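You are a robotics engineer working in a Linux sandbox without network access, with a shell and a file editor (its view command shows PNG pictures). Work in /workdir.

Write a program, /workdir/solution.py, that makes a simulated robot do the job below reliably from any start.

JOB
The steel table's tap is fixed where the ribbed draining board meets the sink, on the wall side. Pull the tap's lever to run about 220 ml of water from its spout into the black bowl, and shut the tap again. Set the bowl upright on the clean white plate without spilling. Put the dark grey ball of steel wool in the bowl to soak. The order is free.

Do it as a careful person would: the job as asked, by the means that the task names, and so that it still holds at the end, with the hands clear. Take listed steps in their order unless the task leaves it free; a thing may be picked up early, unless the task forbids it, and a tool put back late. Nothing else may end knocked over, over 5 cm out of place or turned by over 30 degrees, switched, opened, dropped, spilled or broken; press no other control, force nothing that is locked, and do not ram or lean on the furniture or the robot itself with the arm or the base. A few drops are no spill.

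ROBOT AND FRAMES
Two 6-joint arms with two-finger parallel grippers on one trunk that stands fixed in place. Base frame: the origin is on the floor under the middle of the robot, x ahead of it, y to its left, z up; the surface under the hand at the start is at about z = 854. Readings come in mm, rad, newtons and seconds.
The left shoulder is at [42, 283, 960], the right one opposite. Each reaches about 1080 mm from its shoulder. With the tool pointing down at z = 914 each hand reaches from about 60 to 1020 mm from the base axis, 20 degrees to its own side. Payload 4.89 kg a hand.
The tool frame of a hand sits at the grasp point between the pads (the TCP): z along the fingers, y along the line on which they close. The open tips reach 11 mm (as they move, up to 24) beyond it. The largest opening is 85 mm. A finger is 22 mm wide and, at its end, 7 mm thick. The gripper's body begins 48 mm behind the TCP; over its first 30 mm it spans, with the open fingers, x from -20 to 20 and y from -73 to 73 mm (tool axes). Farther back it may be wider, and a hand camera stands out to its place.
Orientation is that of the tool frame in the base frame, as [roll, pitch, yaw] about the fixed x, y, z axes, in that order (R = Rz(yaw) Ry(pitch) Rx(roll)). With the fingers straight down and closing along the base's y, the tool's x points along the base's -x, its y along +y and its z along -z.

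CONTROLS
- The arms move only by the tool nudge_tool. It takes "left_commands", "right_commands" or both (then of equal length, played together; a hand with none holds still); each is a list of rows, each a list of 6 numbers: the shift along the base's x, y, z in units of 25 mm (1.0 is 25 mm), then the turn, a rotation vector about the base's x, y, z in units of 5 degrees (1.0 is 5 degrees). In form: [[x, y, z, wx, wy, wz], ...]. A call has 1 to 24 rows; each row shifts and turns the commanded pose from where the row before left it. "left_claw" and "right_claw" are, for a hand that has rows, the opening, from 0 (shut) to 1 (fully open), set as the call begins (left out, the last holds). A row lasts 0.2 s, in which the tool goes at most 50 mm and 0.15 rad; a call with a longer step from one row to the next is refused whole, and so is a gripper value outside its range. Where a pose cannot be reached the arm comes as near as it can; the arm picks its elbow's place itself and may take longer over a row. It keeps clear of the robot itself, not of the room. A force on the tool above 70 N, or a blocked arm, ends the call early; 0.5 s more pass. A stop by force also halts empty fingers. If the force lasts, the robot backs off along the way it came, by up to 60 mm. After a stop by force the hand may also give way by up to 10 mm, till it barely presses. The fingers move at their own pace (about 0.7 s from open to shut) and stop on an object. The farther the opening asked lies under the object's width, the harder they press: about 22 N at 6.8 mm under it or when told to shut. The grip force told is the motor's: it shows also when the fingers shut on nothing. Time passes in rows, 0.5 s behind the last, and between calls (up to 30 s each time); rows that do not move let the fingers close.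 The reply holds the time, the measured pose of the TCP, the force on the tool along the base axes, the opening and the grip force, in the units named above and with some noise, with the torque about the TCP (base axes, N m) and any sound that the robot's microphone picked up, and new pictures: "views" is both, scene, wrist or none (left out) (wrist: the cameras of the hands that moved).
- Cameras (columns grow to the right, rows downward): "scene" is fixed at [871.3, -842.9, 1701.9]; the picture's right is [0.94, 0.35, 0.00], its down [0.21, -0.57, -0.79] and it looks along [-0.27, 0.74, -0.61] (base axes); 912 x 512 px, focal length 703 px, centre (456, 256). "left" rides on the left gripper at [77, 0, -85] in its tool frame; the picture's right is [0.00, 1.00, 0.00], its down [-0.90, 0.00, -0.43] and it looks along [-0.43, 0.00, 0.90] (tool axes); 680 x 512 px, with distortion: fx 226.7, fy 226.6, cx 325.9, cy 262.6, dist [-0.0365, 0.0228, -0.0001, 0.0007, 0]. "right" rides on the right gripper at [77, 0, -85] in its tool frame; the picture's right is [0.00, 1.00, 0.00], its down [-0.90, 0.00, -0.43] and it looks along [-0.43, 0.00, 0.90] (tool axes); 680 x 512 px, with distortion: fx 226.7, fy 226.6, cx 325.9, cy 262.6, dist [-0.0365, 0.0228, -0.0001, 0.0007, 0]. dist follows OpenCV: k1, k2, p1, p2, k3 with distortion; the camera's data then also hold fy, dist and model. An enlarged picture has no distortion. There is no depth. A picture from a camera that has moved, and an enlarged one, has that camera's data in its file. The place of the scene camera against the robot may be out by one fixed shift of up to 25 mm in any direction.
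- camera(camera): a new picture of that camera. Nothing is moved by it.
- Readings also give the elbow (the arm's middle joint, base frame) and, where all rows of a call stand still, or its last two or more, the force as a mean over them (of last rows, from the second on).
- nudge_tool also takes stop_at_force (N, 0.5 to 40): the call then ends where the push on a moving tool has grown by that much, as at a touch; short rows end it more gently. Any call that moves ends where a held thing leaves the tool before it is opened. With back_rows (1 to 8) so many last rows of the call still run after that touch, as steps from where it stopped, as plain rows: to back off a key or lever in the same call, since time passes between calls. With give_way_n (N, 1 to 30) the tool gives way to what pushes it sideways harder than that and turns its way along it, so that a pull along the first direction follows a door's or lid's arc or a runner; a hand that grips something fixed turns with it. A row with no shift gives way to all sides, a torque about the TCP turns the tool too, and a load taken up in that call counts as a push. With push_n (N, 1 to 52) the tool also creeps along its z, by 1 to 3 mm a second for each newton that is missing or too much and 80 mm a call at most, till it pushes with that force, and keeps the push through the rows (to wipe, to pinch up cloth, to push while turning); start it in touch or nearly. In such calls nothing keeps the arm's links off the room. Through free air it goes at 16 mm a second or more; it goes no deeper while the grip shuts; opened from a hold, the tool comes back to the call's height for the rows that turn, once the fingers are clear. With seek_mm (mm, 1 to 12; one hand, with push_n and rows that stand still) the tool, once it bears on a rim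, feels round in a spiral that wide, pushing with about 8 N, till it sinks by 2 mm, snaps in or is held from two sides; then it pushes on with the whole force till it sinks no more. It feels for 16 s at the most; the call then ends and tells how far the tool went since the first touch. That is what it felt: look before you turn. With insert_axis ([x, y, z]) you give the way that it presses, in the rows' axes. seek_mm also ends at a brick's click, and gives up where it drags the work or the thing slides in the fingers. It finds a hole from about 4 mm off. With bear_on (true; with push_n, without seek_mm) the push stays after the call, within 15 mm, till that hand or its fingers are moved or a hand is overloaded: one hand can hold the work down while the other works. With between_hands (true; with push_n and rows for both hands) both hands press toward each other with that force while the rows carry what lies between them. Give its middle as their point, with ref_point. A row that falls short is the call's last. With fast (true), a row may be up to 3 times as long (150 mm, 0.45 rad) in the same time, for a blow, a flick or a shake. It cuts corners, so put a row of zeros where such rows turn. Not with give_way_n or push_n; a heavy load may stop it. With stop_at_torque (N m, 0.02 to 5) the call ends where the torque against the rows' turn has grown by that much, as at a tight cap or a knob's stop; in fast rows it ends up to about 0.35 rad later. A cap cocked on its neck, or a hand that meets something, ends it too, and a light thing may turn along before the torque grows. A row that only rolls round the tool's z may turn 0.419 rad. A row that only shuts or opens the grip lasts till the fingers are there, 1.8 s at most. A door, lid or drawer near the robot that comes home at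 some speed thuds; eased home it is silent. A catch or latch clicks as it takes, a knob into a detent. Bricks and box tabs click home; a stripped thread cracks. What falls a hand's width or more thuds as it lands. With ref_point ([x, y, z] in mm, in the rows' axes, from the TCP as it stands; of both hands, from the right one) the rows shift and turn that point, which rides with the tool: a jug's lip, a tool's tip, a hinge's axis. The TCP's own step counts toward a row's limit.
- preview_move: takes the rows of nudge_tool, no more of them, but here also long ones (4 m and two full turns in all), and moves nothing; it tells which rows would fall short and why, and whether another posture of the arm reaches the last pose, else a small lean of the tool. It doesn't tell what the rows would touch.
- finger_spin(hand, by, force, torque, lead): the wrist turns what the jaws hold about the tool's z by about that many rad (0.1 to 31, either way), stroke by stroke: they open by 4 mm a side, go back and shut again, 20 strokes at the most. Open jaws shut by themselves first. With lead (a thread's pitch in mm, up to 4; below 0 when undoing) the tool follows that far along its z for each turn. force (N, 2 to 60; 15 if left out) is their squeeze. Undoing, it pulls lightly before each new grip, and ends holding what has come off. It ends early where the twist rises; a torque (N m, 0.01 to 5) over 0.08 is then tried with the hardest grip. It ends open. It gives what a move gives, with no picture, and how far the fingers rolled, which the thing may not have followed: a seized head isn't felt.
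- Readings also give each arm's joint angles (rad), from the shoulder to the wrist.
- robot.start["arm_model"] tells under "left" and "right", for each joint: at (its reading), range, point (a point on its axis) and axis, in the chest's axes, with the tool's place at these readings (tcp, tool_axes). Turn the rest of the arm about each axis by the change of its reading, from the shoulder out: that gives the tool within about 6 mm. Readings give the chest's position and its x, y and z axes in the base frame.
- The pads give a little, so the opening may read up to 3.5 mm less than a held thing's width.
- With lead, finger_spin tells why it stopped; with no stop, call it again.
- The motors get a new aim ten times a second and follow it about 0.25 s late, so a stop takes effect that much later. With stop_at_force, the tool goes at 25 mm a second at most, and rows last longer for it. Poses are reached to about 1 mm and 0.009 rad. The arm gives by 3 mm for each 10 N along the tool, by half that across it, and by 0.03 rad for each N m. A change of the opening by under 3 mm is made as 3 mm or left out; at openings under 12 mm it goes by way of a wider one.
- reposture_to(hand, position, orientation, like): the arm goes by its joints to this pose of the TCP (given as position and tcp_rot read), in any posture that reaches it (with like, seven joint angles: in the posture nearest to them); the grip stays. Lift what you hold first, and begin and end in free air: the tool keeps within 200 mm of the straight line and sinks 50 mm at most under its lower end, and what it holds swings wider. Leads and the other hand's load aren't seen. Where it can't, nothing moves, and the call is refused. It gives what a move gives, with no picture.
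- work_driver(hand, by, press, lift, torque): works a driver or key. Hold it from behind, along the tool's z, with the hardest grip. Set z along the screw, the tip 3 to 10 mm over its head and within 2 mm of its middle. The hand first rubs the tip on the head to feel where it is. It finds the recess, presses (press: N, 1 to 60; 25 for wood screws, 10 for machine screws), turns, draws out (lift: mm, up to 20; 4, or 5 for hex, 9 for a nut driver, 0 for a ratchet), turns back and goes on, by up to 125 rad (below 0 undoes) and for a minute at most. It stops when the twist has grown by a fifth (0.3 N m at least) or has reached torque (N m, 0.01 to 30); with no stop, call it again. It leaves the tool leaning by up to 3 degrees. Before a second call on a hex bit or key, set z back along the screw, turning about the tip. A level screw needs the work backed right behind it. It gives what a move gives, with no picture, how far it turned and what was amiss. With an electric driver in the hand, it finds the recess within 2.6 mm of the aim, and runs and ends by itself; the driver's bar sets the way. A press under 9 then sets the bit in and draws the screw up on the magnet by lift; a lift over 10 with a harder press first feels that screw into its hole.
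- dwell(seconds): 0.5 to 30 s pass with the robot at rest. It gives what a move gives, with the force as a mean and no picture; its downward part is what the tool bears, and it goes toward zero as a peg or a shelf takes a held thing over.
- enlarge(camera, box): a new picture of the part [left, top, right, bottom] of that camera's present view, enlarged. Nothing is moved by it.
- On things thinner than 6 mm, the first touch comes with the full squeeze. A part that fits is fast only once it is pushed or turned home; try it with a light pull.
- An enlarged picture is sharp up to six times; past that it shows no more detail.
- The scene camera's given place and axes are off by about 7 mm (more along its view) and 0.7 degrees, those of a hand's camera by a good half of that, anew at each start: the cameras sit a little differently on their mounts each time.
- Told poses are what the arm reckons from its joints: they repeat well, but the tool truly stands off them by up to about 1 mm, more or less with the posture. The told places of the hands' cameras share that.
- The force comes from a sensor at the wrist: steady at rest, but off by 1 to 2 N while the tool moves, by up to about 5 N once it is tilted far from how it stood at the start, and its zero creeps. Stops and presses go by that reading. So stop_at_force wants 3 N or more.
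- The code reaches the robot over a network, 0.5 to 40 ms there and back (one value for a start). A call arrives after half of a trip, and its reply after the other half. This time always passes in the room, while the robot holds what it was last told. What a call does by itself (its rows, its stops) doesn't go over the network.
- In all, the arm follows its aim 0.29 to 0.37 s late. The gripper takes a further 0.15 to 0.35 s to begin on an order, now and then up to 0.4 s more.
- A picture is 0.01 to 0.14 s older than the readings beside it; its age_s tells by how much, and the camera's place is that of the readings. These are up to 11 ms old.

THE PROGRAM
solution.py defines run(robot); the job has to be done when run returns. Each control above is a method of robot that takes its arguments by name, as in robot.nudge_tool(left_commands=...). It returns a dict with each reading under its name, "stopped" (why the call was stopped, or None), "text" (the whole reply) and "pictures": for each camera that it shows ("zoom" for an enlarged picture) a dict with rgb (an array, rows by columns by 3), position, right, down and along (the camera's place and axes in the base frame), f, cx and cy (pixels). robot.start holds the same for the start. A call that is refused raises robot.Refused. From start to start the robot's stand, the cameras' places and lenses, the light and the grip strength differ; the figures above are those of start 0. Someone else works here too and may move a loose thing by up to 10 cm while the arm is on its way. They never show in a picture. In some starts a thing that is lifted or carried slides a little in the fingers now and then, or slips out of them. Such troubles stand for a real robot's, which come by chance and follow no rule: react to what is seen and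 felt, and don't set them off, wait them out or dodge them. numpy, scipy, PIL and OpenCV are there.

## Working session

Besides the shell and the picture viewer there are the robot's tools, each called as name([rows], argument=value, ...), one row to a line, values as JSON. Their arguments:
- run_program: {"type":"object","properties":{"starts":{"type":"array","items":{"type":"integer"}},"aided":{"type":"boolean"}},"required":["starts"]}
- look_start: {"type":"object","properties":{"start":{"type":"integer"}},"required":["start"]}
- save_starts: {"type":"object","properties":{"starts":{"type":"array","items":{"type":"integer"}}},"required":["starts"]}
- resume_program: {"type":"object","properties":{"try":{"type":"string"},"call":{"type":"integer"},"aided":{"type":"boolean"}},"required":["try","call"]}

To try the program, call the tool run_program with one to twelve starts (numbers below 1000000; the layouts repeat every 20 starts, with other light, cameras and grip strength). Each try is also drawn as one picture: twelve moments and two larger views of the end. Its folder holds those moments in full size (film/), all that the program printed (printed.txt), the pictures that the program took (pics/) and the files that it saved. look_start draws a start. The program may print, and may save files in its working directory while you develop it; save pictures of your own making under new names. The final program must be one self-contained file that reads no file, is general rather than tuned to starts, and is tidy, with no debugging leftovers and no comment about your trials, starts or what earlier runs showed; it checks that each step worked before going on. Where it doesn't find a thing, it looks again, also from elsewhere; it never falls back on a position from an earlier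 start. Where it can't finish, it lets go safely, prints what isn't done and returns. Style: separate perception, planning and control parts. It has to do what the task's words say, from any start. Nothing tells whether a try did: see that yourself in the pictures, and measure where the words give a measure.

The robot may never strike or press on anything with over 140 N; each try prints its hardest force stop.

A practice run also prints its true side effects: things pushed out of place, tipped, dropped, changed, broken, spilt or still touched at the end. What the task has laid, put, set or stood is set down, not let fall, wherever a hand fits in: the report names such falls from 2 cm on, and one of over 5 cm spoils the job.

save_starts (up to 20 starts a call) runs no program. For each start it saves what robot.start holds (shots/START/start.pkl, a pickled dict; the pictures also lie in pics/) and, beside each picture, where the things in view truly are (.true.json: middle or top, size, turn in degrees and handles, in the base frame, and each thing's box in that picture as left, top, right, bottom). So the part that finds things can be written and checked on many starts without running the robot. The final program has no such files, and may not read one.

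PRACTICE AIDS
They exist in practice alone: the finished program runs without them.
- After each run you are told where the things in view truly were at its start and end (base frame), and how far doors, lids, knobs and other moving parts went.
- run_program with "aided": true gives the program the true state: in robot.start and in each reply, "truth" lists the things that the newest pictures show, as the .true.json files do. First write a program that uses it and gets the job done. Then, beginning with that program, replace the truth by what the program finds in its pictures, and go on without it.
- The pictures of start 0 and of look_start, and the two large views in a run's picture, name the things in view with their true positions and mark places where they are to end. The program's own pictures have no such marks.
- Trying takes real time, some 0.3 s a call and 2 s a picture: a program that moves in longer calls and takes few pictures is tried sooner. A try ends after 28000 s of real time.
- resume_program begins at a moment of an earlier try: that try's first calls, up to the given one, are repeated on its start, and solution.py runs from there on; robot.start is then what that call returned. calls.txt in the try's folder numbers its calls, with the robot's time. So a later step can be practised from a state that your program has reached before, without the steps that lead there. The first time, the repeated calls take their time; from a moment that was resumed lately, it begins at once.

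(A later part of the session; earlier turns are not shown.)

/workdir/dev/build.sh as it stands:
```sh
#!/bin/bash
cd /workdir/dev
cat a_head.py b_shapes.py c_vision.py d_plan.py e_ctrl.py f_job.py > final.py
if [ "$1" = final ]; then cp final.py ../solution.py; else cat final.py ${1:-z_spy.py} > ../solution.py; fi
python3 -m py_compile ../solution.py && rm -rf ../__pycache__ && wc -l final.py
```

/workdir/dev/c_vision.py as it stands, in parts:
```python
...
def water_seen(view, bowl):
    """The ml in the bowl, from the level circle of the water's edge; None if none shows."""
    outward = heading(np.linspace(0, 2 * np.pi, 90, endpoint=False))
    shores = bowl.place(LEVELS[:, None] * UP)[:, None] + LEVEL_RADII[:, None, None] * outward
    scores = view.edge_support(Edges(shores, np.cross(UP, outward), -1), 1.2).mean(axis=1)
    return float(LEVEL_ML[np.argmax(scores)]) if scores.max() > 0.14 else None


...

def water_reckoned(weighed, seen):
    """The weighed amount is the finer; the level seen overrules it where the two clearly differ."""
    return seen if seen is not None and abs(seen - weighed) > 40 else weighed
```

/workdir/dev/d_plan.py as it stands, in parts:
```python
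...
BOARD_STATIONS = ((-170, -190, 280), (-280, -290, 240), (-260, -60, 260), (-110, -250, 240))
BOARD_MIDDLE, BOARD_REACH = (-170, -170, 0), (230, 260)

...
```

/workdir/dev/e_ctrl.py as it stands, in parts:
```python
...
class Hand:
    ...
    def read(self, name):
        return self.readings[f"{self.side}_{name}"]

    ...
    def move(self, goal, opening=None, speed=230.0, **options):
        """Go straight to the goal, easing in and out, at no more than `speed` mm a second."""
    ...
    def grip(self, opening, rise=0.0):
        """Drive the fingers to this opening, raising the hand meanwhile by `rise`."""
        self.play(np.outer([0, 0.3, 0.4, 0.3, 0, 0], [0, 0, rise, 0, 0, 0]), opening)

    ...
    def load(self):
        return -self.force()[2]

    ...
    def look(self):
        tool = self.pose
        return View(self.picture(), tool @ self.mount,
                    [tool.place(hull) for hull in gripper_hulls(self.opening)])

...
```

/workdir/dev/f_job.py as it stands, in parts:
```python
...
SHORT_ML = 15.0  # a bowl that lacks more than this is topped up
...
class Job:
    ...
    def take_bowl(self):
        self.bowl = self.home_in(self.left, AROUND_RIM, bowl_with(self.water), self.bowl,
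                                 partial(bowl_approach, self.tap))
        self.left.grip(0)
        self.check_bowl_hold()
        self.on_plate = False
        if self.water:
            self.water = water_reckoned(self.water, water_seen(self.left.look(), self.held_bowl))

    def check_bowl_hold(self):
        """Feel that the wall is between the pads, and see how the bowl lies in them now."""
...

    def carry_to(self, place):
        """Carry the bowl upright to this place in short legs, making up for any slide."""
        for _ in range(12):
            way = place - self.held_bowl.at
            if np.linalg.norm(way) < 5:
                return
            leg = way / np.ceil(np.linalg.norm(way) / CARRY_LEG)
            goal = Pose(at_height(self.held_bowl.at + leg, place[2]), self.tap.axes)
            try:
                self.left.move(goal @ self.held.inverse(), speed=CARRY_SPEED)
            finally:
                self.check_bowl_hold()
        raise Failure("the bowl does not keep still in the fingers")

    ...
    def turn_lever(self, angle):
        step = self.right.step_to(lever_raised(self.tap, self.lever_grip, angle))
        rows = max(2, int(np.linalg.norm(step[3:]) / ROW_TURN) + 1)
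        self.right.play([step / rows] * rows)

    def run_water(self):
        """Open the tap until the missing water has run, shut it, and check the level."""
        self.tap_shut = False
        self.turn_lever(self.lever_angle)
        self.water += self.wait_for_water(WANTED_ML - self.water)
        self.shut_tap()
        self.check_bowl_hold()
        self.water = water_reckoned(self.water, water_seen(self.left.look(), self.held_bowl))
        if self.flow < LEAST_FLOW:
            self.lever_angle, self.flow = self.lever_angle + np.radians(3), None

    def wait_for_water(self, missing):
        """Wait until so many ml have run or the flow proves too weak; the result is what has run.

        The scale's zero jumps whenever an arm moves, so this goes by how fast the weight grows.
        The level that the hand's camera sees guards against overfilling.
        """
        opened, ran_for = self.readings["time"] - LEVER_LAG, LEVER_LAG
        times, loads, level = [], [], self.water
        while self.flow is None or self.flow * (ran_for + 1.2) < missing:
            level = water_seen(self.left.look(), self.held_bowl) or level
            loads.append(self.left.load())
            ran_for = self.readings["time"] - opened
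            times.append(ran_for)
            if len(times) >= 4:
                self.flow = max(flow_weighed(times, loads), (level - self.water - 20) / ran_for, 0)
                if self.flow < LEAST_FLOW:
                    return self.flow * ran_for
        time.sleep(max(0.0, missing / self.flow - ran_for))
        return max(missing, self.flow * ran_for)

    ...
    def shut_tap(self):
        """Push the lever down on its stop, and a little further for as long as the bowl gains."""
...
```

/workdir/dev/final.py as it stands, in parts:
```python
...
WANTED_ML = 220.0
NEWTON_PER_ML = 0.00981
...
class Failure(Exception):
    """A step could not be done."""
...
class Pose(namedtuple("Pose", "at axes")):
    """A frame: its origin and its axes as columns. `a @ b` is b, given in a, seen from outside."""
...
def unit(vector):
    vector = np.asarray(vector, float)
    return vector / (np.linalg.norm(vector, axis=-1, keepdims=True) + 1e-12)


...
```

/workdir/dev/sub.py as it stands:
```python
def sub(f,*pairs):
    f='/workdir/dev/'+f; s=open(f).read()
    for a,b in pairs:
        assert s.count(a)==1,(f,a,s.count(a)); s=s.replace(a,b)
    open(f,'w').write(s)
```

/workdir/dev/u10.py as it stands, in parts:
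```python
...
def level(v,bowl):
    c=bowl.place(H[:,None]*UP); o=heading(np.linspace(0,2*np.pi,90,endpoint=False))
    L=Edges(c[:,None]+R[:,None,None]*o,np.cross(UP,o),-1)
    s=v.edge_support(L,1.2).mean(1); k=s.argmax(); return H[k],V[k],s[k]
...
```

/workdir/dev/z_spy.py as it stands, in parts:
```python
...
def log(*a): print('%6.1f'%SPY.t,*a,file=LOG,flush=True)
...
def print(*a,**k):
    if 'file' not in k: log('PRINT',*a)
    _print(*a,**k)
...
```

```bash
cd /workdir/dev && python3 - <<'E'
from sub import sub
sub('f_job.py',
('''        """Open the tap until the missing water has run, shut it, and check the level."""
        self.tap_shut = False
        self.turn_lever(self.lever_angle)
        self.water += self.wait_for_water(WANTED_ML - self.water)
        self.shut_tap()
        self.check_bowl_hold()
        self.water = water_reckoned(self.water, water_seen(self.left.look(), self.held_bowl))
''','''        """Open the tap until the missing water has run, shut it, and measure what is there."""
        tare = self.left.load() - NEWTON_PER_ML * self.water
        self.tap_shut = False
        self.turn_lever(self.lever_angle)
        self.water += self.wait_for_water(WANTED_ML - self.water)
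        self.shut_tap()
        self.check_bowl_hold()
        weighed = (self.left.load() - tare) / NEWTON_PER_ML
        self.water = float(np.median([self.water, weighed, self.level()]))
'''),
('''        if self.water:
            self.water = water_reckoned(self.water, water_seen(self.left.look(), self.held_bowl))
''','''        if self.water:  # water that has been lost shows in the level
            self.water = min(self.water, self.level() + SHORT_ML)
'''),
('''    def carry_to(self''','''    def level(self):
        """The ml that show in the held bowl; where its level does not show, those last known."""
        return water_seen(self.left.look(), self.held_bowl) or self.water

    def carry_to(self'''),
('''        times, loads, level = [], [], self.water
''','''        times, loads, risen = [], [], 0.0
'''),
('''            level = water_seen(self.left.look(), self.held_bowl) or level
''','''            risen = self.level() - self.water
'''),
('(level - self.water - 20) / ran_for','(risen - 20) / ran_for'),
('''        times, loads, risen = [], [], 0.0
''','''        times, loads = [], []
'''),
("The scale's zero jumps whenever an arm moves, so this goes by how fast the weight grows.","The scale's zero may jump when an arm moves, so this goes by how fast the weight grows."))
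s=open('c_vision.py').read(); s=s[:s.index('\n\ndef water_reckoned')]; open('c_vision.py','w').write(s)
sub('d_plan.py',('(-170, -170, 0), (230, 260)','(-190, -190, 0), (250, 280)'))
E
python3 - <<'E'
import pickle
P={i:pickle.load(open(f'/workdir/shots/{i}/start.pkl','rb'))['left_position'] for i in range(20)}
open('/workdir/dev/y_starts.py','w').write('STARTS=%r\n'%P)
print(P)
E
cat > y_fault.py <<'E'

def once(cls,name,when,act,before=True):
    f=getattr(cls,name); st=dict(n=0,done=False)
    def w(s,*a,**k):
        st['n']+=1
        if not st['done'] and when(s,st['n'],*a):
            st['done']=True; log('PRINT INJECT',name); r=act(s,f,*a,**k)
            if r!='go': return r
        return f(s,*a,**k)
    setattr(cls,name,w)
def drop_bowl(s,f,*a,**k):
    s.left.grip(30); s.left.grip(0); return 'go'
def drop_wool_at(dist):
    def act(s,f,place):
        p=s.right.pose; d=unit(p.at-place); s.right.move(Pose(place+d*dist,p.axes),speed=110); s.right.grip(80); s.right.grip(46); return 'go'
    once(Job,'carry_wool',lambda s,n,p:n==2,act)
def A(): once(Job,'check_bowl_hold',lambda s,n:n==4,drop_bowl)
def B(): drop_wool_at(118)
def C(): drop_wool_at(88)
def H(): drop_wool_at(10)
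def D():
    global LEAST_GRIP_DEPTH
    LEAST_GRIP_DEPTH=50
    def off(s,f): s.bowl=s.bowl+[-40,-50,0]; return 'go'
    once(Job,'take_bowl',lambda s,n:n==1,off)
    def off2(s,f): s.plate=s.plate+[-50,-60,0]; return 'go'
    once(Job,'bring_over_plate',lambda s,n:n==1,off2)
def E():
    def weak(s,f): s.lever_angle=np.radians(2); return 'go'
    once(Job,'run_water',lambda s,n:n==1,weak)
    once(Job,'wait_for_water',lambda s,n,m:n==2,lambda s,f,m:f(s,m*.8))
def F():
    def bad(s,f,m):
        time.sleep(3); raise Failure('injected')
    once(Job,'wait_for_water',lambda s,n,m:n==1,bad)
    def bad2(s,f,p): raise Failure('injected 2')
    once(Job,'set_wool_down',lambda s,n,p:n==1,bad2)
def G(): once(Job,'bring_over_plate',lambda s,n:n==1,lambda s,f:(drop_bowl(s,f),s.check_bowl_hold()))
_run2=run
def run(robot):
    i=min(STARTS,key=lambda i:np.linalg.norm(np.subtract(STARTS[i],robot.start['left_position'])))
    globals()[PLAN[i]](); print('scenario',PLAN[i]); _run2(robot)
PLAN={0:'A',1:'B',2:'C',3:'D',6:'E',13:'F',14:'G',18:'H'}
E
cat z_spy.py y_starts.py y_fault.py > y_all.py; ./build.sh y_all.py
```

```text
{0: [513.3, 225.4, 1224.6], 1: [457.6, 125.8, 1188.3], 2: [384.9, 50.4, 1203.7], 3: [540.4, 148.9, 1153.6], 4: [461.3, 111.1, 1213.2], 5: [456.8, 127.3, 1193.7], 6: [513.7, 224.2, 1151.0], 7: [374.9, 99.7, 1238.5], 8: [519.2, 317.1, 1144.6], 9: [465.9, 91.4, 1193.1], 10: [547.4, 123.8, 1143.9], 11: [382.7, 65.8, 1210.9], 12: [533.9, 171.2, 1145.2], 13: [458.8, 121.8, 1187.8], 14: [565.6, 227.4, 1181.0], 15: [457.2, 124.8, 1218.9], 16: [530.6, 181.9, 1142.5], 17: [528.0, 188.6, 1190.7], 18: [495.8, 261.8, 1217.3], 19: [466.8, 82.3, 1153.7]}
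1028 final.py
```

run_program(starts=[0,1,2,3,6,13,14,18], aided=true)

```text
start 0: the program crashed; ended at 0 s after 0 calls; force stops 0; side effects: none; picture: runs/013_start0/film.png
truly, at the start (base frame, mm): plastic bowl middle [560.0, 50.0, 887.0], turned -90.0 degrees; side plate middle [690.0, -90.0, 864.0], turned -90.0 degrees; steel scourer middle [470.0, -140.0, 871.0], turned -90.0 degrees; spray spout middle [721.0, 219.0, 1171.0], turned to -0.0 degrees (shut 0.0, open 75.0); spray button middle [634.0, 287.0, 1018.0], slid to -0.0 (shut 0.0, open 3.0); paint flake middle [479.0, -62.0, 856.0], turned -69.0 degrees; paint flake middle [542.0, -66.0, 861.0], turned -16.0 degrees; plastic scraper middle [564.0, -271.0, 864.0], turned -74.0 degrees; tap lever middle [755.0, 136.0, 949.0], turned to -0.0 degrees (shut 0.0, open 24.0); paint flake middle [481.0, 32.0, 853.0], turned -94.0 degrees; small ladle middle [613.0, -305.0, 883.0], turned -72.0 degrees
truly, at the end (base frame, mm): plastic bowl middle [560.0, 50.0, 887.0], turned -90.0 degrees; side plate middle [690.0, -90.0, 864.0], turned -90.0 degrees; steel scourer middle [470.0, -140.0, 871.0], turned -90.0 degrees; spray spout middle [721.0, 219.0, 1171.0], turned to -0.0 degrees (shut 0.0, open 75.0); spray button middle [634.0, 287.0, 1018.0], slid to -0.0 (shut 0.0, open 3.0); paint flake middle [479.0, -62.0, 856.0], turned -69.0 degrees; paint flake middle [542.0, -66.0, 861.0], turned -16.0 degrees; plastic scraper middle [564.0, -271.0, 864.0], turned -74.0 degrees; tap lever middle [755.0, 136.0, 949.0], turned to -0.0 degrees (shut 0.0, open 24.0); paint flake middle [481.0, 32.0, 853.0], turned -94.0 degrees; small ladle middle [613.0, -305.0, 883.0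], turned -72.0 degrees
truly, parts that move: spray spout turns from 0 (shut) to 75 (open) degrees: -0 at the start, -0 to -0 on the way, -0 at the end; spray button slides from 0 (shut) to 3 (open) mm: -0 at the start, -0 to -0 on the way, -0 at the end; tap lever turns from 0 (shut) to 24 (open) degrees: -0 at the start, -0 to -0 on the way, -0 at the end
Traceback (most recent call last):
  File "solution.py", line 1158, in run
    globals()[PLAN[i]](); print('scenario',PLAN[i]); _run2(robot)
                          ~~~~~^^^^^^^^^^^^^^^^^^^^
  File "solution.py", line 1105, in print
    if 'file' not in k: log('PRINT',*a)
                        ~~~^^^^^^^^^^^^
  File "solution.py", line 1036, in log
    def log(*a): print('%6.1f'%SPY.t,*a,file=LOG,flush=True)
                               ^^^
NameError: name 'SPY' is not defined. Did you mean: 'Spy'?

start 1: the program crashed; ended at 0 s after 0 calls; force stops 0; side effects: none; picture: runs/013_start1/film.png
truly, at the start (base frame, mm): plastic bowl middle [710.0, -100.0, 887.0], turned -90.0 degrees; side plate middle [840.0, -240.0, 864.0], turned -90.0 degrees; steel scourer middle [620.0, -290.0, 871.0], turned -90.0 degrees; spray button middle [784.0, 137.0, 1018.0], slid to -0.0 (shut 0.0, open 3.0); spray spout middle [871.0, 69.0, 1171.0], turned to -0.0 degrees (shut 0.0, open 75.0); paint flake middle [629.0, -212.0, 856.0], turned -69.0 degrees; plastic scraper middle [714.0, -421.0, 864.0], turned -74.0 degrees
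truly, at the end (base frame, mm): plastic bowl middle [710.0, -100.0, 887.0], turned -90.0 degrees; side plate middle [840.0, -240.0, 864.0], turned -90.0 degrees; steel scourer middle [620.0, -290.0, 871.0], turned -90.0 degrees; spray button middle [784.0, 137.0, 1018.0], slid to -0.0 (shut 0.0, open 3.0); spray spout middle [871.0, 69.0, 1171.0], turned to -0.0 degrees (shut 0.0, open 75.0); paint flake middle [629.0, -212.0, 856.0], turned -69.0 degrees; plastic scraper middle [714.0, -421.0, 864.0], turned -74.0 degrees
truly, parts that move: spray button slides from 0 (shut) to 3 (open) mm: -0 at the start, -0 to -0 on the way, -0 at the end; spray spout turns from 0 (shut) to 75 (open) degrees: -0 at the start, -0 to -0 on the way, -0 at the end
Traceback (most recent call last):
  File "solution.py", line 1158, in run
    globals()[PLAN[i]](); print('scenario',PLAN[i]); _run2(robot)
                          ~~~~~^^^^^^^^^^^^^^^^^^^^
  File "solution.py", line 1105, in print
    if 'file' not in k: log('PRINT',*a)
                        ~~~^^^^^^^^^^^^
  File "solution.py", line 1036, in log
    def log(*a): print('%6.1f'%SPY.t,*a,file=LOG,flush=True)
                               ^^^
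NameError: name 'SPY' is not defined. Did you mean: 'Spy'?

start 2: the program crashed; ended at 0 s after 0 calls; force stops 0; side effects: none; picture: runs/013_start2/film.png
truly, at the start (base frame, mm): plastic bowl middle [560.0, -150.0, 887.0], turned -90.0 degrees; side plate middle [690.0, -290.0, 864.0], turned -90.0 degrees; steel scourer middle [470.0, -340.0, 871.0], turned -90.0 degrees; spray head middle [880.0, -485.0, 1013.0], turned -90.0 degrees; spray button middle [634.0, 87.0, 1018.0], slid to -0.0 (shut 0.0, open 3.0); small ladle middle [613.0, -505.0, 883.0], turned -72.0 degrees; plastic scraper middle [564.0, -472.0, 864.0], turned -74.0 degrees; spray spout middle [721.0, 19.0, 1171.0], turned to -0.0 degrees (shut 0.0, open 75.0); large ladle middle [674.0, -527.0, 891.0], turned -72.0 degrees; spray bottle middle [880.0, -474.0, 983.0], turned -90.0 degrees; paint flake middle [542.0, -266.0, 861.0], turned -16.0 degrees; paint flake middle [481.0, -168.0, 853.0], turned -94.0 degrees; paint flake middle [479.0, -262.0, 856.0], turned -69.0 degrees
truly, at the end (base frame, mm): plastic bowl middle [560.0, -150.0, 887.0], turned -90.0 degrees; side plate middle [690.0, -290.0, 864.0], turned -90.0 degrees; steel scourer middle [470.0, -340.0, 871.0], turned -90.0 degrees; spray head middle [880.0, -485.0, 1013.0], turned -90.0 degrees; spray button middle [634.0, 87.0, 1018.0], slid to -0.0 (shut 0.0, open 3.0); small ladle middle [613.0, -505.0, 883.0], turned -72.0 degrees; plastic scraper middle [564.0, -472.0, 864.0], turned -74.0 degrees; spray spout middle [721.0, 19.0, 1171.0], turned to -0.0 degrees (shut 0.0, open 75.0); large ladle middle [674.0, -527.0, 891.0], turned -72.0 degrees; spray bottle middle [880.0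, -474.0, 983.0], turned -90.0 degrees; paint flake middle [542.0, -266.0, 861.0], turned -16.0 degrees; paint flake middle [481.0, -168.0, 853.0], turned -94.0 degrees; paint flake middle [479.0, -262.0, 856.0], turned -69.0 degrees
truly, parts that move: spray button slides from 0 (shut) to 3 (open) mm: -0 at the start, -0 to -0 on the way, -0 at the end; spray spout turns from 0 (shut) to 75 (open) degrees: -0 at the start, -0 to -0 on the way, -0 at the end
Traceback (most recent call last):
  File "solution.py", line 1158, in run
    globals()[PLAN[i]](); print('scenario',PLAN[i]); _run2(robot)
                          ~~~~~^^^^^^^^^^^^^^^^^^^^
  File "solution.py", line 1105, in print
    if 'file' not in k: log('PRINT',*a)
                        ~~~^^^^^^^^^^^^
  File "solution.py", line 1036, in log
    def log(*a): print('%6.1f'%SPY.t,*a,file=LOG,flush=True)
                               ^^^
NameError: name 'SPY' is not defined. Did you mean: 'Spy'?

start 3: the program crashed; ended at 0 s after 0 calls; force stops 0; side effects: none; picture: runs/013_start3/film.png
truly, at the start (base frame, mm): plastic bowl middle [610.0, -150.0, 887.0], turned -90.0 degrees; side plate middle [740.0, -290.0, 864.0], turned -90.0 degrees; steel scourer middle [520.0, -340.0, 871.0], turned -90.0 degrees; spray button middle [684.0, 87.0, 1018.0], slid to -0.0 (shut 0.0, open 3.0); spray spout middle [771.0, 19.0, 1171.0], turned to -0.0 degrees (shut 0.0, open 75.0); paint flake middle [529.0, -262.0, 856.0], turned -69.0 degrees; paint flake middle [592.0, -266.0, 861.0], turned -16.0 degrees; paint flake middle [425.0, 45.0, 851.0], turned -30.0 degrees; plastic scraper middle [614.0, -472.0, 864.0], turned -74.0 degrees; paint flake middle [531.0, -168.0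, 853.0], turned -94.0 degrees; tap lever middle [805.0, -64.0, 949.0], turned to -0.0 degrees (shut 0.0, open 24.0); small ladle middle [663.0, -505.0, 883.0], turned -72.0 degrees; large ladle middle [724.0, -527.0, 891.0], turned -72.0 degrees; spray head middle [930.0, -485.0, 1013.0], turned -90.0 degrees
truly, at the end (base frame, mm): plastic bowl middle [610.0, -150.0, 887.0], turned -90.0 degrees; side plate middle [740.0, -290.0, 864.0], turned -90.0 degrees; steel scourer middle [520.0, -340.0, 871.0], turned -90.0 degrees; spray button middle [684.0, 87.0, 1018.0], slid to -0.0 (shut 0.0, open 3.0); spray spout middle [771.0, 19.0, 1171.0], turned to -0.0 degrees (shut 0.0, open 75.0); paint flake middle [529.0, -262.0, 856.0], turned -69.0 degrees; paint flake middle [592.0, -266.0, 861.0], turned -16.0 degrees; paint flake middle [425.0, 45.0, 851.0], turned -30.0 degrees; plastic scraper middle [614.0, -472.0, 864.0], turned -74.0 degrees; paint flake middle [531.0, -168.0, 853.0], turned -94.0 degrees; tap lever middle [805.0, -64.0, 949.0], turned to -0.0 degrees (shut 0.0, open 24.0); small ladle middle [663.0, -505.0, 883.0], turned -72.0 degrees; large ladle middle [724.0, -527.0, 891.0], turned -72.0 degrees; spray head middle [930.0, -485.0, 1013.0], turned -90.0 degrees
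truly, parts that move: spray button slides from 0 (shut) to 3 (open) mm: -0 at the start, -0 to -0 on the way, -0 at the end; spray spout turns from 0 (shut) to 75 (open) degrees: -0 at the start, -0 to -0 on the way, -0 at the end; tap lever turns from 0 (shut) to 24 (open) degrees: -0 at the start, -0 to -0 on the way, -0 at the end
Traceback (most recent call last):
  File "solution.py", line 1158, in run
    globals()[PLAN[i]](); print('scenario',PLAN[i]); _run2(robot)
                          ~~~~~^^^^^^^^^^^^^^^^^^^^
  File "solution.py", line 1105, in print
    if 'file' not in k: log('PRINT',*a)
                        ~~~^^^^^^^^^^^^
  File "solution.py", line 1036, in log
    def log(*a): print('%6.1f'%SPY.t,*a,file=LOG,flush=True)
                               ^^^
NameError: name 'SPY' is not defined. Did you mean: 'Spy'?

start 6: the program crashed; ended at 0 s after 0 calls; force stops 0; side effects: none; picture: runs/013_start6/film.png
truly, at the start (base frame, mm): plastic bowl middle [610.0, 0.0, 887.0], turned -90.0 degrees; side plate middle [740.0, -140.0, 864.0], turned -90.0 degrees; steel scourer middle [520.0, -190.0, 871.0], turned -90.0 degrees; spray button middle [684.0, 237.0, 1018.0], slid to -0.0 (shut 0.0, open 3.0); spray spout middle [771.0, 169.0, 1171.0], turned to -0.0 degrees (shut 0.0, open 75.0); paint flake middle [529.0, -112.0, 856.0], turned -69.0 degrees; paint flake middle [592.0, -116.0, 861.0], turned -16.0 degrees; paint flake middle [425.0, 195.0, 851.0], turned -30.0 degrees; paint flake middle [531.0, -18.0, 853.0], turned -94.0 degrees; plastic scraper middle [614.0, -321.0, 864.0], turned -74.0 degrees; small ladle middle [663.0, -355.0, 883.0], turned -72.0 degrees; tap lever middle [805.0, 86.0, 949.0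], turned to -0.0 degrees (shut 0.0, open 24.0); large ladle middle [724.0, -377.0, 891.0], turned -72.0 degrees; spray head middle [930.0, -335.0, 1013.0], turned -90.0 degrees; spray trigger middle [930.0, -355.0, 1121.0], turned to -0.0 degrees (shut 0.0, open 20.0)
truly, at the end (base frame, mm): plastic bowl middle [610.0, 0.0, 887.0], turned -90.0 degrees; side plate middle [740.0, -140.0, 864.0], turned -90.0 degrees; steel scourer middle [520.0, -190.0, 871.0], turned -90.0 degrees; spray button middle [684.0, 237.0, 1018.0], slid to -0.0 (shut 0.0, open 3.0); spray spout middle [771.0, 169.0, 1171.0], turned to -0.0 degrees (shut 0.0, open 75.0); paint flake middle [529.0, -112.0, 856.0], turned -69.0 degrees; paint flake middle [592.0, -116.0, 861.0], turned -16.0 degrees; paint flake middle [425.0, 195.0, 851.0], turned -30.0 degrees; paint flake middle [531.0, -18.0, 853.0], turned -94.0 degrees; plastic scraper middle [614.0, -321.0, 864.0], turned -74.0 degrees; small ladle middle [663.0, -355.0, 883.0], turned -72.0 degrees; tap lever middle [805.0, 86.0, 949.0], turned to -0.0 degrees (shut 0.0, open 24.0); large ladle middle [724.0, -377.0, 891.0], turned -72.0 degrees; spray head middle [930.0, -335.0, 1013.0], turned -90.0 degrees; spray trigger middle [930.0, -355.0, 1121.0], turned to -0.0 degrees (shut 0.0, open 20.0)
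truly, parts that move: spray button slides from 0 (shut) to 3 (open) mm: -0 at the start, -0 to -0 on the way, -0 at the end; spray spout turns from 0 (shut) to 75 (open) degrees: -0 at the start, -0 to -0 on the way, -0 at the end; tap lever turns from 0 (shut) to 24 (open) degrees: -0 at the start, -0 to -0 on the way, -0 at the end; spray trigger turns from 0 (shut) to 20 (open) degrees: -0 at the start, -0 to -0 on the way, -0 at the end
Traceback (most recent call last):
  File "solution.py", line 1158, in run
    globals()[PLAN[i]](); print('scenario',PLAN[i]); _run2(robot)
                          ~~~~~^^^^^^^^^^^^^^^^^^^^
  File "solution.py", line 1105, in print
    if 'file' not in k: log('PRINT',*a)
                        ~~~^^^^^^^^^^^^
  File "solution.py", line 1036, in log
    def log(*a): print('%6.1f'%SPY.t,*a,file=LOG,flush=True)
                               ^^^
NameError: name 'SPY' is not defined. Did you mean: 'Spy'?

start 13: the program crashed; ended at 0 s after 0 calls; force stops 0; side effects: none; picture: runs/013_start13/film.png
truly, at the start (base frame, mm): plastic bowl middle [660.0, -50.0, 887.0], turned -90.0 degrees; side plate middle [790.0, -190.0, 864.0], turned -90.0 degrees; steel scourer middle [570.0, -240.0, 871.0], turned -90.0 degrees; paint flake middle [579.0, -162.0, 856.0], turned -69.0 degrees; plastic scraper middle [664.0, -372.0, 864.0], turned -74.0 degrees; spray button middle [734.0, 187.0, 1018.0], slid to -0.0 (shut 0.0, open 3.0); paint flake middle [642.0, -166.0, 861.0], turned -16.0 degrees; paint flake middle [581.0, -68.0, 853.0], turned -94.0 degrees; spray spout middle [821.0, 119.0, 1171.0], turned to -0.0 degrees (shut 0.0, open 75.0); small ladle middle [713.0, -405.0, 883.0], turned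 -72.0 degrees
truly, at the end (base frame, mm): plastic bowl middle [660.0, -50.0, 887.0], turned -90.0 degrees; side plate middle [790.0, -190.0, 864.0], turned -90.0 degrees; steel scourer middle [570.0, -240.0, 871.0], turned -90.0 degrees; paint flake middle [579.0, -162.0, 856.0], turned -69.0 degrees; plastic scraper middle [664.0, -372.0, 864.0], turned -74.0 degrees; spray button middle [734.0, 187.0, 1018.0], slid to -0.0 (shut 0.0, open 3.0); paint flake middle [642.0, -166.0, 861.0], turned -16.0 degrees; paint flake middle [581.0, -68.0, 853.0], turned -94.0 degrees; spray spout middle [821.0, 119.0, 1171.0], turned to -0.0 degrees (shut 0.0, open 75.0); small ladle middle [713.0, -405.0, 883.0], turned -72.0 degrees
truly, parts that move: spray button slides from 0 (shut) to 3 (open) mm: -0 at the start, -0 to -0 on the way, -0 at the end; spray spout turns from 0 (shut) to 75 (open) degrees: -0 at the start, -0 to -0 on the way, -0 at the end
Traceback (most recent call last):
  File "solution.py", line 1158, in run
    globals()[PLAN[i]](); print('scenario',PLAN[i]); _run2(robot)
                          ~~~~~^^^^^^^^^^^^^^^^^^^^
  File "solution.py", line 1105, in print
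    if 'file' not in k: log('PRINT',*a)
                        ~~~^^^^^^^^^^^^
  File "solution.py", line 1036, in log
    def log(*a): print('%6.1f'%SPY.t,*a,file=LOG,flush=True)
                               ^^^
NameError: name 'SPY' is not defined. Did you mean: 'Spy'?

start 14: the program crashed; ended at 0 s after 0 calls; force stops 0; side effects: none; picture: runs/013_start14/film.png
truly, at the start (base frame, mm): plastic bowl middle [610.0, 0.0, 887.0], turned -90.0 degrees; side plate middle [740.0, -140.0, 864.0], turned -90.0 degrees; steel scourer middle [520.0, -190.0, 871.0], turned -90.0 degrees; spray button middle [684.0, 237.0, 1018.0], slid to -0.0 (shut 0.0, open 3.0); spray spout middle [771.0, 169.0, 1171.0], turned to -0.0 degrees (shut 0.0, open 75.0); plastic scraper middle [614.0, -322.0, 864.0], turned -74.0 degrees; paint flake middle [425.0, 195.0, 851.0], turned -30.0 degrees; tap lever middle [805.0, 86.0, 949.0], turned to -0.0 degrees (shut 0.0, open 24.0); paint flake middle [529.0, -112.0, 856.0], turned -69.0 degrees; paint flake middle [592.0, -116.0, 861.0], turned -16.0 degrees; small ladle middle [663.0, -355.0, 883.0], turned -72.0 degrees; paint flake middle [531.0, -18.0, 853.0], turned -94.0 degrees; large ladle middle [724.0, -377.0, 891.0], turned -72.0 degrees; spray head middle [930.0, -335.0, 1013.0], turned -90.0 degrees; spray trigger middle [930.0, -355.0, 1121.0], turned to -0.0 degrees (shut 0.0, open 20.0)
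truly, at the end (base frame, mm): plastic bowl middle [610.0, 0.0, 887.0], turned -90.0 degrees; side plate middle [740.0, -140.0, 864.0], turned -90.0 degrees; steel scourer middle [520.0, -190.0, 871.0], turned -90.0 degrees; spray button middle [684.0, 237.0, 1018.0], slid to -0.0 (shut 0.0, open 3.0); spray spout middle [771.0, 169.0, 1171.0], turned to -0.0 degrees (shut 0.0, open 75.0); plastic scraper middle [614.0, -322.0, 864.0], turned -74.0 degrees; paint flake middle [425.0, 195.0, 851.0], turned -30.0 degrees; tap lever middle [805.0, 86.0, 949.0], turned to -0.0 degrees (shut 0.0, open 24.0); paint flake middle [529.0, -112.0, 856.0], turned -69.0 degrees; paint flake middle [592.0, -116.0, 861.0], turned -16.0 degrees; small ladle middle [663.0, -355.0, 883.0], turned -72.0 degrees; paint flake middle [531.0, -18.0, 853.0], turned -94.0 degrees; large ladle middle [724.0, -377.0, 891.0], turned -72.0 degrees; spray head middle [930.0, -335.0, 1013.0], turned -90.0 degrees; spray trigger middle [930.0, -355.0, 1121.0], turned to -0.0 degrees (shut 0.0, open 20.0)
truly, parts that move: spray button slides from 0 (shut) to 3 (open) mm: -0 at the start, -0 to -0 on the way, -0 at the end; spray spout turns from 0 (shut) to 75 (open) degrees: -0 at the start, -0 to -0 on the way, -0 at the end; tap lever turns from 0 (shut) to 24 (open) degrees: -0 at the start, -0 to -0 on the way, -0 at the end; spray trigger turns from 0 (shut) to 20 (open) degrees: -0 at the start, -0 to -0 on the way, -0 at the end
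Traceback (most recent call last):
  File "solution.py", line 1158, in run
    globals()[PLAN[i]](); print('scenario',PLAN[i]); _run2(robot)
                          ~~~~~^^^^^^^^^^^^^^^^^^^^
  File "solution.py", line 1105, in print
    if 'file' not in k: log('PRINT',*a)
                        ~~~^^^^^^^^^^^^
  File "solution.py", line 1036, in log
    def log(*a): print('%6.1f'%SPY.t,*a,file=LOG,flush=True)
                               ^^^
NameError: name 'SPY' is not defined. Did you mean: 'Spy'?

start 18: the program crashed; ended at 0 s after 0 calls; force stops 0; side effects: none; picture: runs/013_start18/film.png
truly, at the start (base frame, mm): plastic bowl middle [610.0, 0.0, 887.0], turned -90.0 degrees; side plate middle [740.0, -140.0, 864.0], turned -90.0 degrees; steel scourer middle [520.0, -190.0, 871.0], turned -90.0 degrees; spray button middle [684.0, 237.0, 1018.0], slid to -0.0 (shut 0.0, open 3.0); spray spout middle [771.0, 169.0, 1171.0], turned to -0.0 degrees (shut 0.0, open 75.0); paint flake middle [529.0, -112.0, 856.0], turned -69.0 degrees; paint flake middle [592.0, -116.0, 861.0], turned -16.0 degrees; plastic scraper middle [614.0, -322.0, 864.0], turned -74.0 degrees; paint flake middle [531.0, -18.0, 853.0], turned -94.0 degrees; small ladle middle [663.0, -355.0, 883.0], turned -72.0 degrees; spray head middle [930.0, -335.0, 1013.0], turned -90.0 degrees; large ladle middle [724.0, -377.0, 891.0], turned -72.0 degrees; spray trigger middle [930.0, -355.0, 1121.0], turned to -0.0 degrees (shut 0.0, open 20.0); tap lever middle [805.0, 86.0, 949.0], turned to -0.0 degrees (shut 0.0, open 24.0)
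truly, at the end (base frame, mm): plastic bowl middle [610.0, 0.0, 887.0], turned -90.0 degrees; side plate middle [740.0, -140.0, 864.0], turned -90.0 degrees; steel scourer middle [520.0, -190.0, 871.0], turned -90.0 degrees; spray button middle [684.0, 237.0, 1018.0], slid to -0.0 (shut 0.0, open 3.0); spray spout middle [771.0, 169.0, 1171.0], turned to -0.0 degrees (shut 0.0, open 75.0); paint flake middle [529.0, -112.0, 856.0], turned -69.0 degrees; paint flake middle [592.0, -116.0, 861.0], turned -16.0 degrees; plastic scraper middle [614.0, -322.0, 864.0], turned -74.0 degrees; paint flake middle [531.0, -18.0, 853.0], turned -94.0 degrees; small ladle middle [663.0, -355.0, 883.0], turned -72.0 degrees; spray head middle [930.0, -335.0, 1013.0], turned -90.0 degrees; large ladle middle [724.0, -377.0, 891.0], turned -72.0 degrees; spray trigger middle [930.0, -355.0, 1121.0], turned to -0.0 degrees (shut 0.0, open 20.0); tap lever middle [805.0, 86.0, 949.0], turned to -0.0 degrees (shut 0.0, open 24.0)
truly, parts that move: spray button slides from 0 (shut) to 3 (open) mm: -0 at the start, -0 to -0 on the way, -0 at the end; spray spout turns from 0 (shut) to 75 (open) degrees: -0 at the start, -0 to -0 on the way, -0 at the end; spray trigger turns from 0 (shut) to 20 (open) degrees: -0 at the start, -0 to -0 on the way, -0 at the end; tap lever turns from 0 (shut) to 24 (open) degrees: -0 at the start, -0 to -0 on the way, -0 at the end
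Traceback (most recent call last):
  File "solution.py", line 1158, in run
    globals()[PLAN[i]](); print('scenario',PLAN[i]); _run2(robot)
                          ~~~~~^^^^^^^^^^^^^^^^^^^^
  File "solution.py", line 1105, in print
    if 'file' not in k: log('PRINT',*a)
                        ~~~^^^^^^^^^^^^
  File "solution.py", line 1036, in log
    def log(*a): print('%6.1f'%SPY.t,*a,file=LOG,flush=True)
                               ^^^
NameError: name 'SPY' is not defined. Did you mean: 'Spy'?
```

```bash
cd /workdir/dev && sed -i "s/print('scenario',PLAN\[i\])/_print('scenario',PLAN[i])/" y_fault.py && cat z_spy.py y_starts.py y_fault.py > y_all.py; ./build.sh y_all.py; rm -rf /workdir/runs/013_*; cat > dry.py <<'E'
import runpy,pickle,os,sys
os.makedirs('/tmp/dry',exist_ok=True); os.chdir('/tmp/dry')
for i in map(int,sys.argv[1:]):
    class R:
        class Refused(Exception): pass
        start=pickle.load(open(f'/workdir/shots/{i}/start.pkl','rb'))
        def nudge_tool(s,**k): raise s.Refused('dry')
    runpy.run_path('/workdir/solution.py')['run'](R())
E
python3 dry.py 0 1 3 6 13 14
```

```text
1028 final.py
scenario A
Mishap: a move of the left hand was refused: dry.
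Not done: running the water into the bowl; setting the bowl on the plate; putting the steel wool in the bowl.
scenario B
Mishap: a move of the left hand was refused: dry.
Not done: running the water into the bowl; setting the bowl on the plate; putting the steel wool in the bowl.
scenario D
Mishap: a move of the left hand was refused: dry.
Not done: running the water into the bowl; setting the bowl on the plate; putting the steel wool in the bowl.
scenario E
Mishap: a move of the left hand was refused: dry.
Not done: running the water into the bowl; setting the bowl on the plate; putting the steel wool in the bowl.
scenario F
Mishap: a move of the left hand was refused: dry.
Not done: running the water into the bowl; setting the bowl on the plate; putting the steel wool in the bowl.
scenario G
Mishap: a move of the left hand was refused: dry.
Not done: running the water into the bowl; setting the bowl on the plate; putting the steel wool in the bowl.
```

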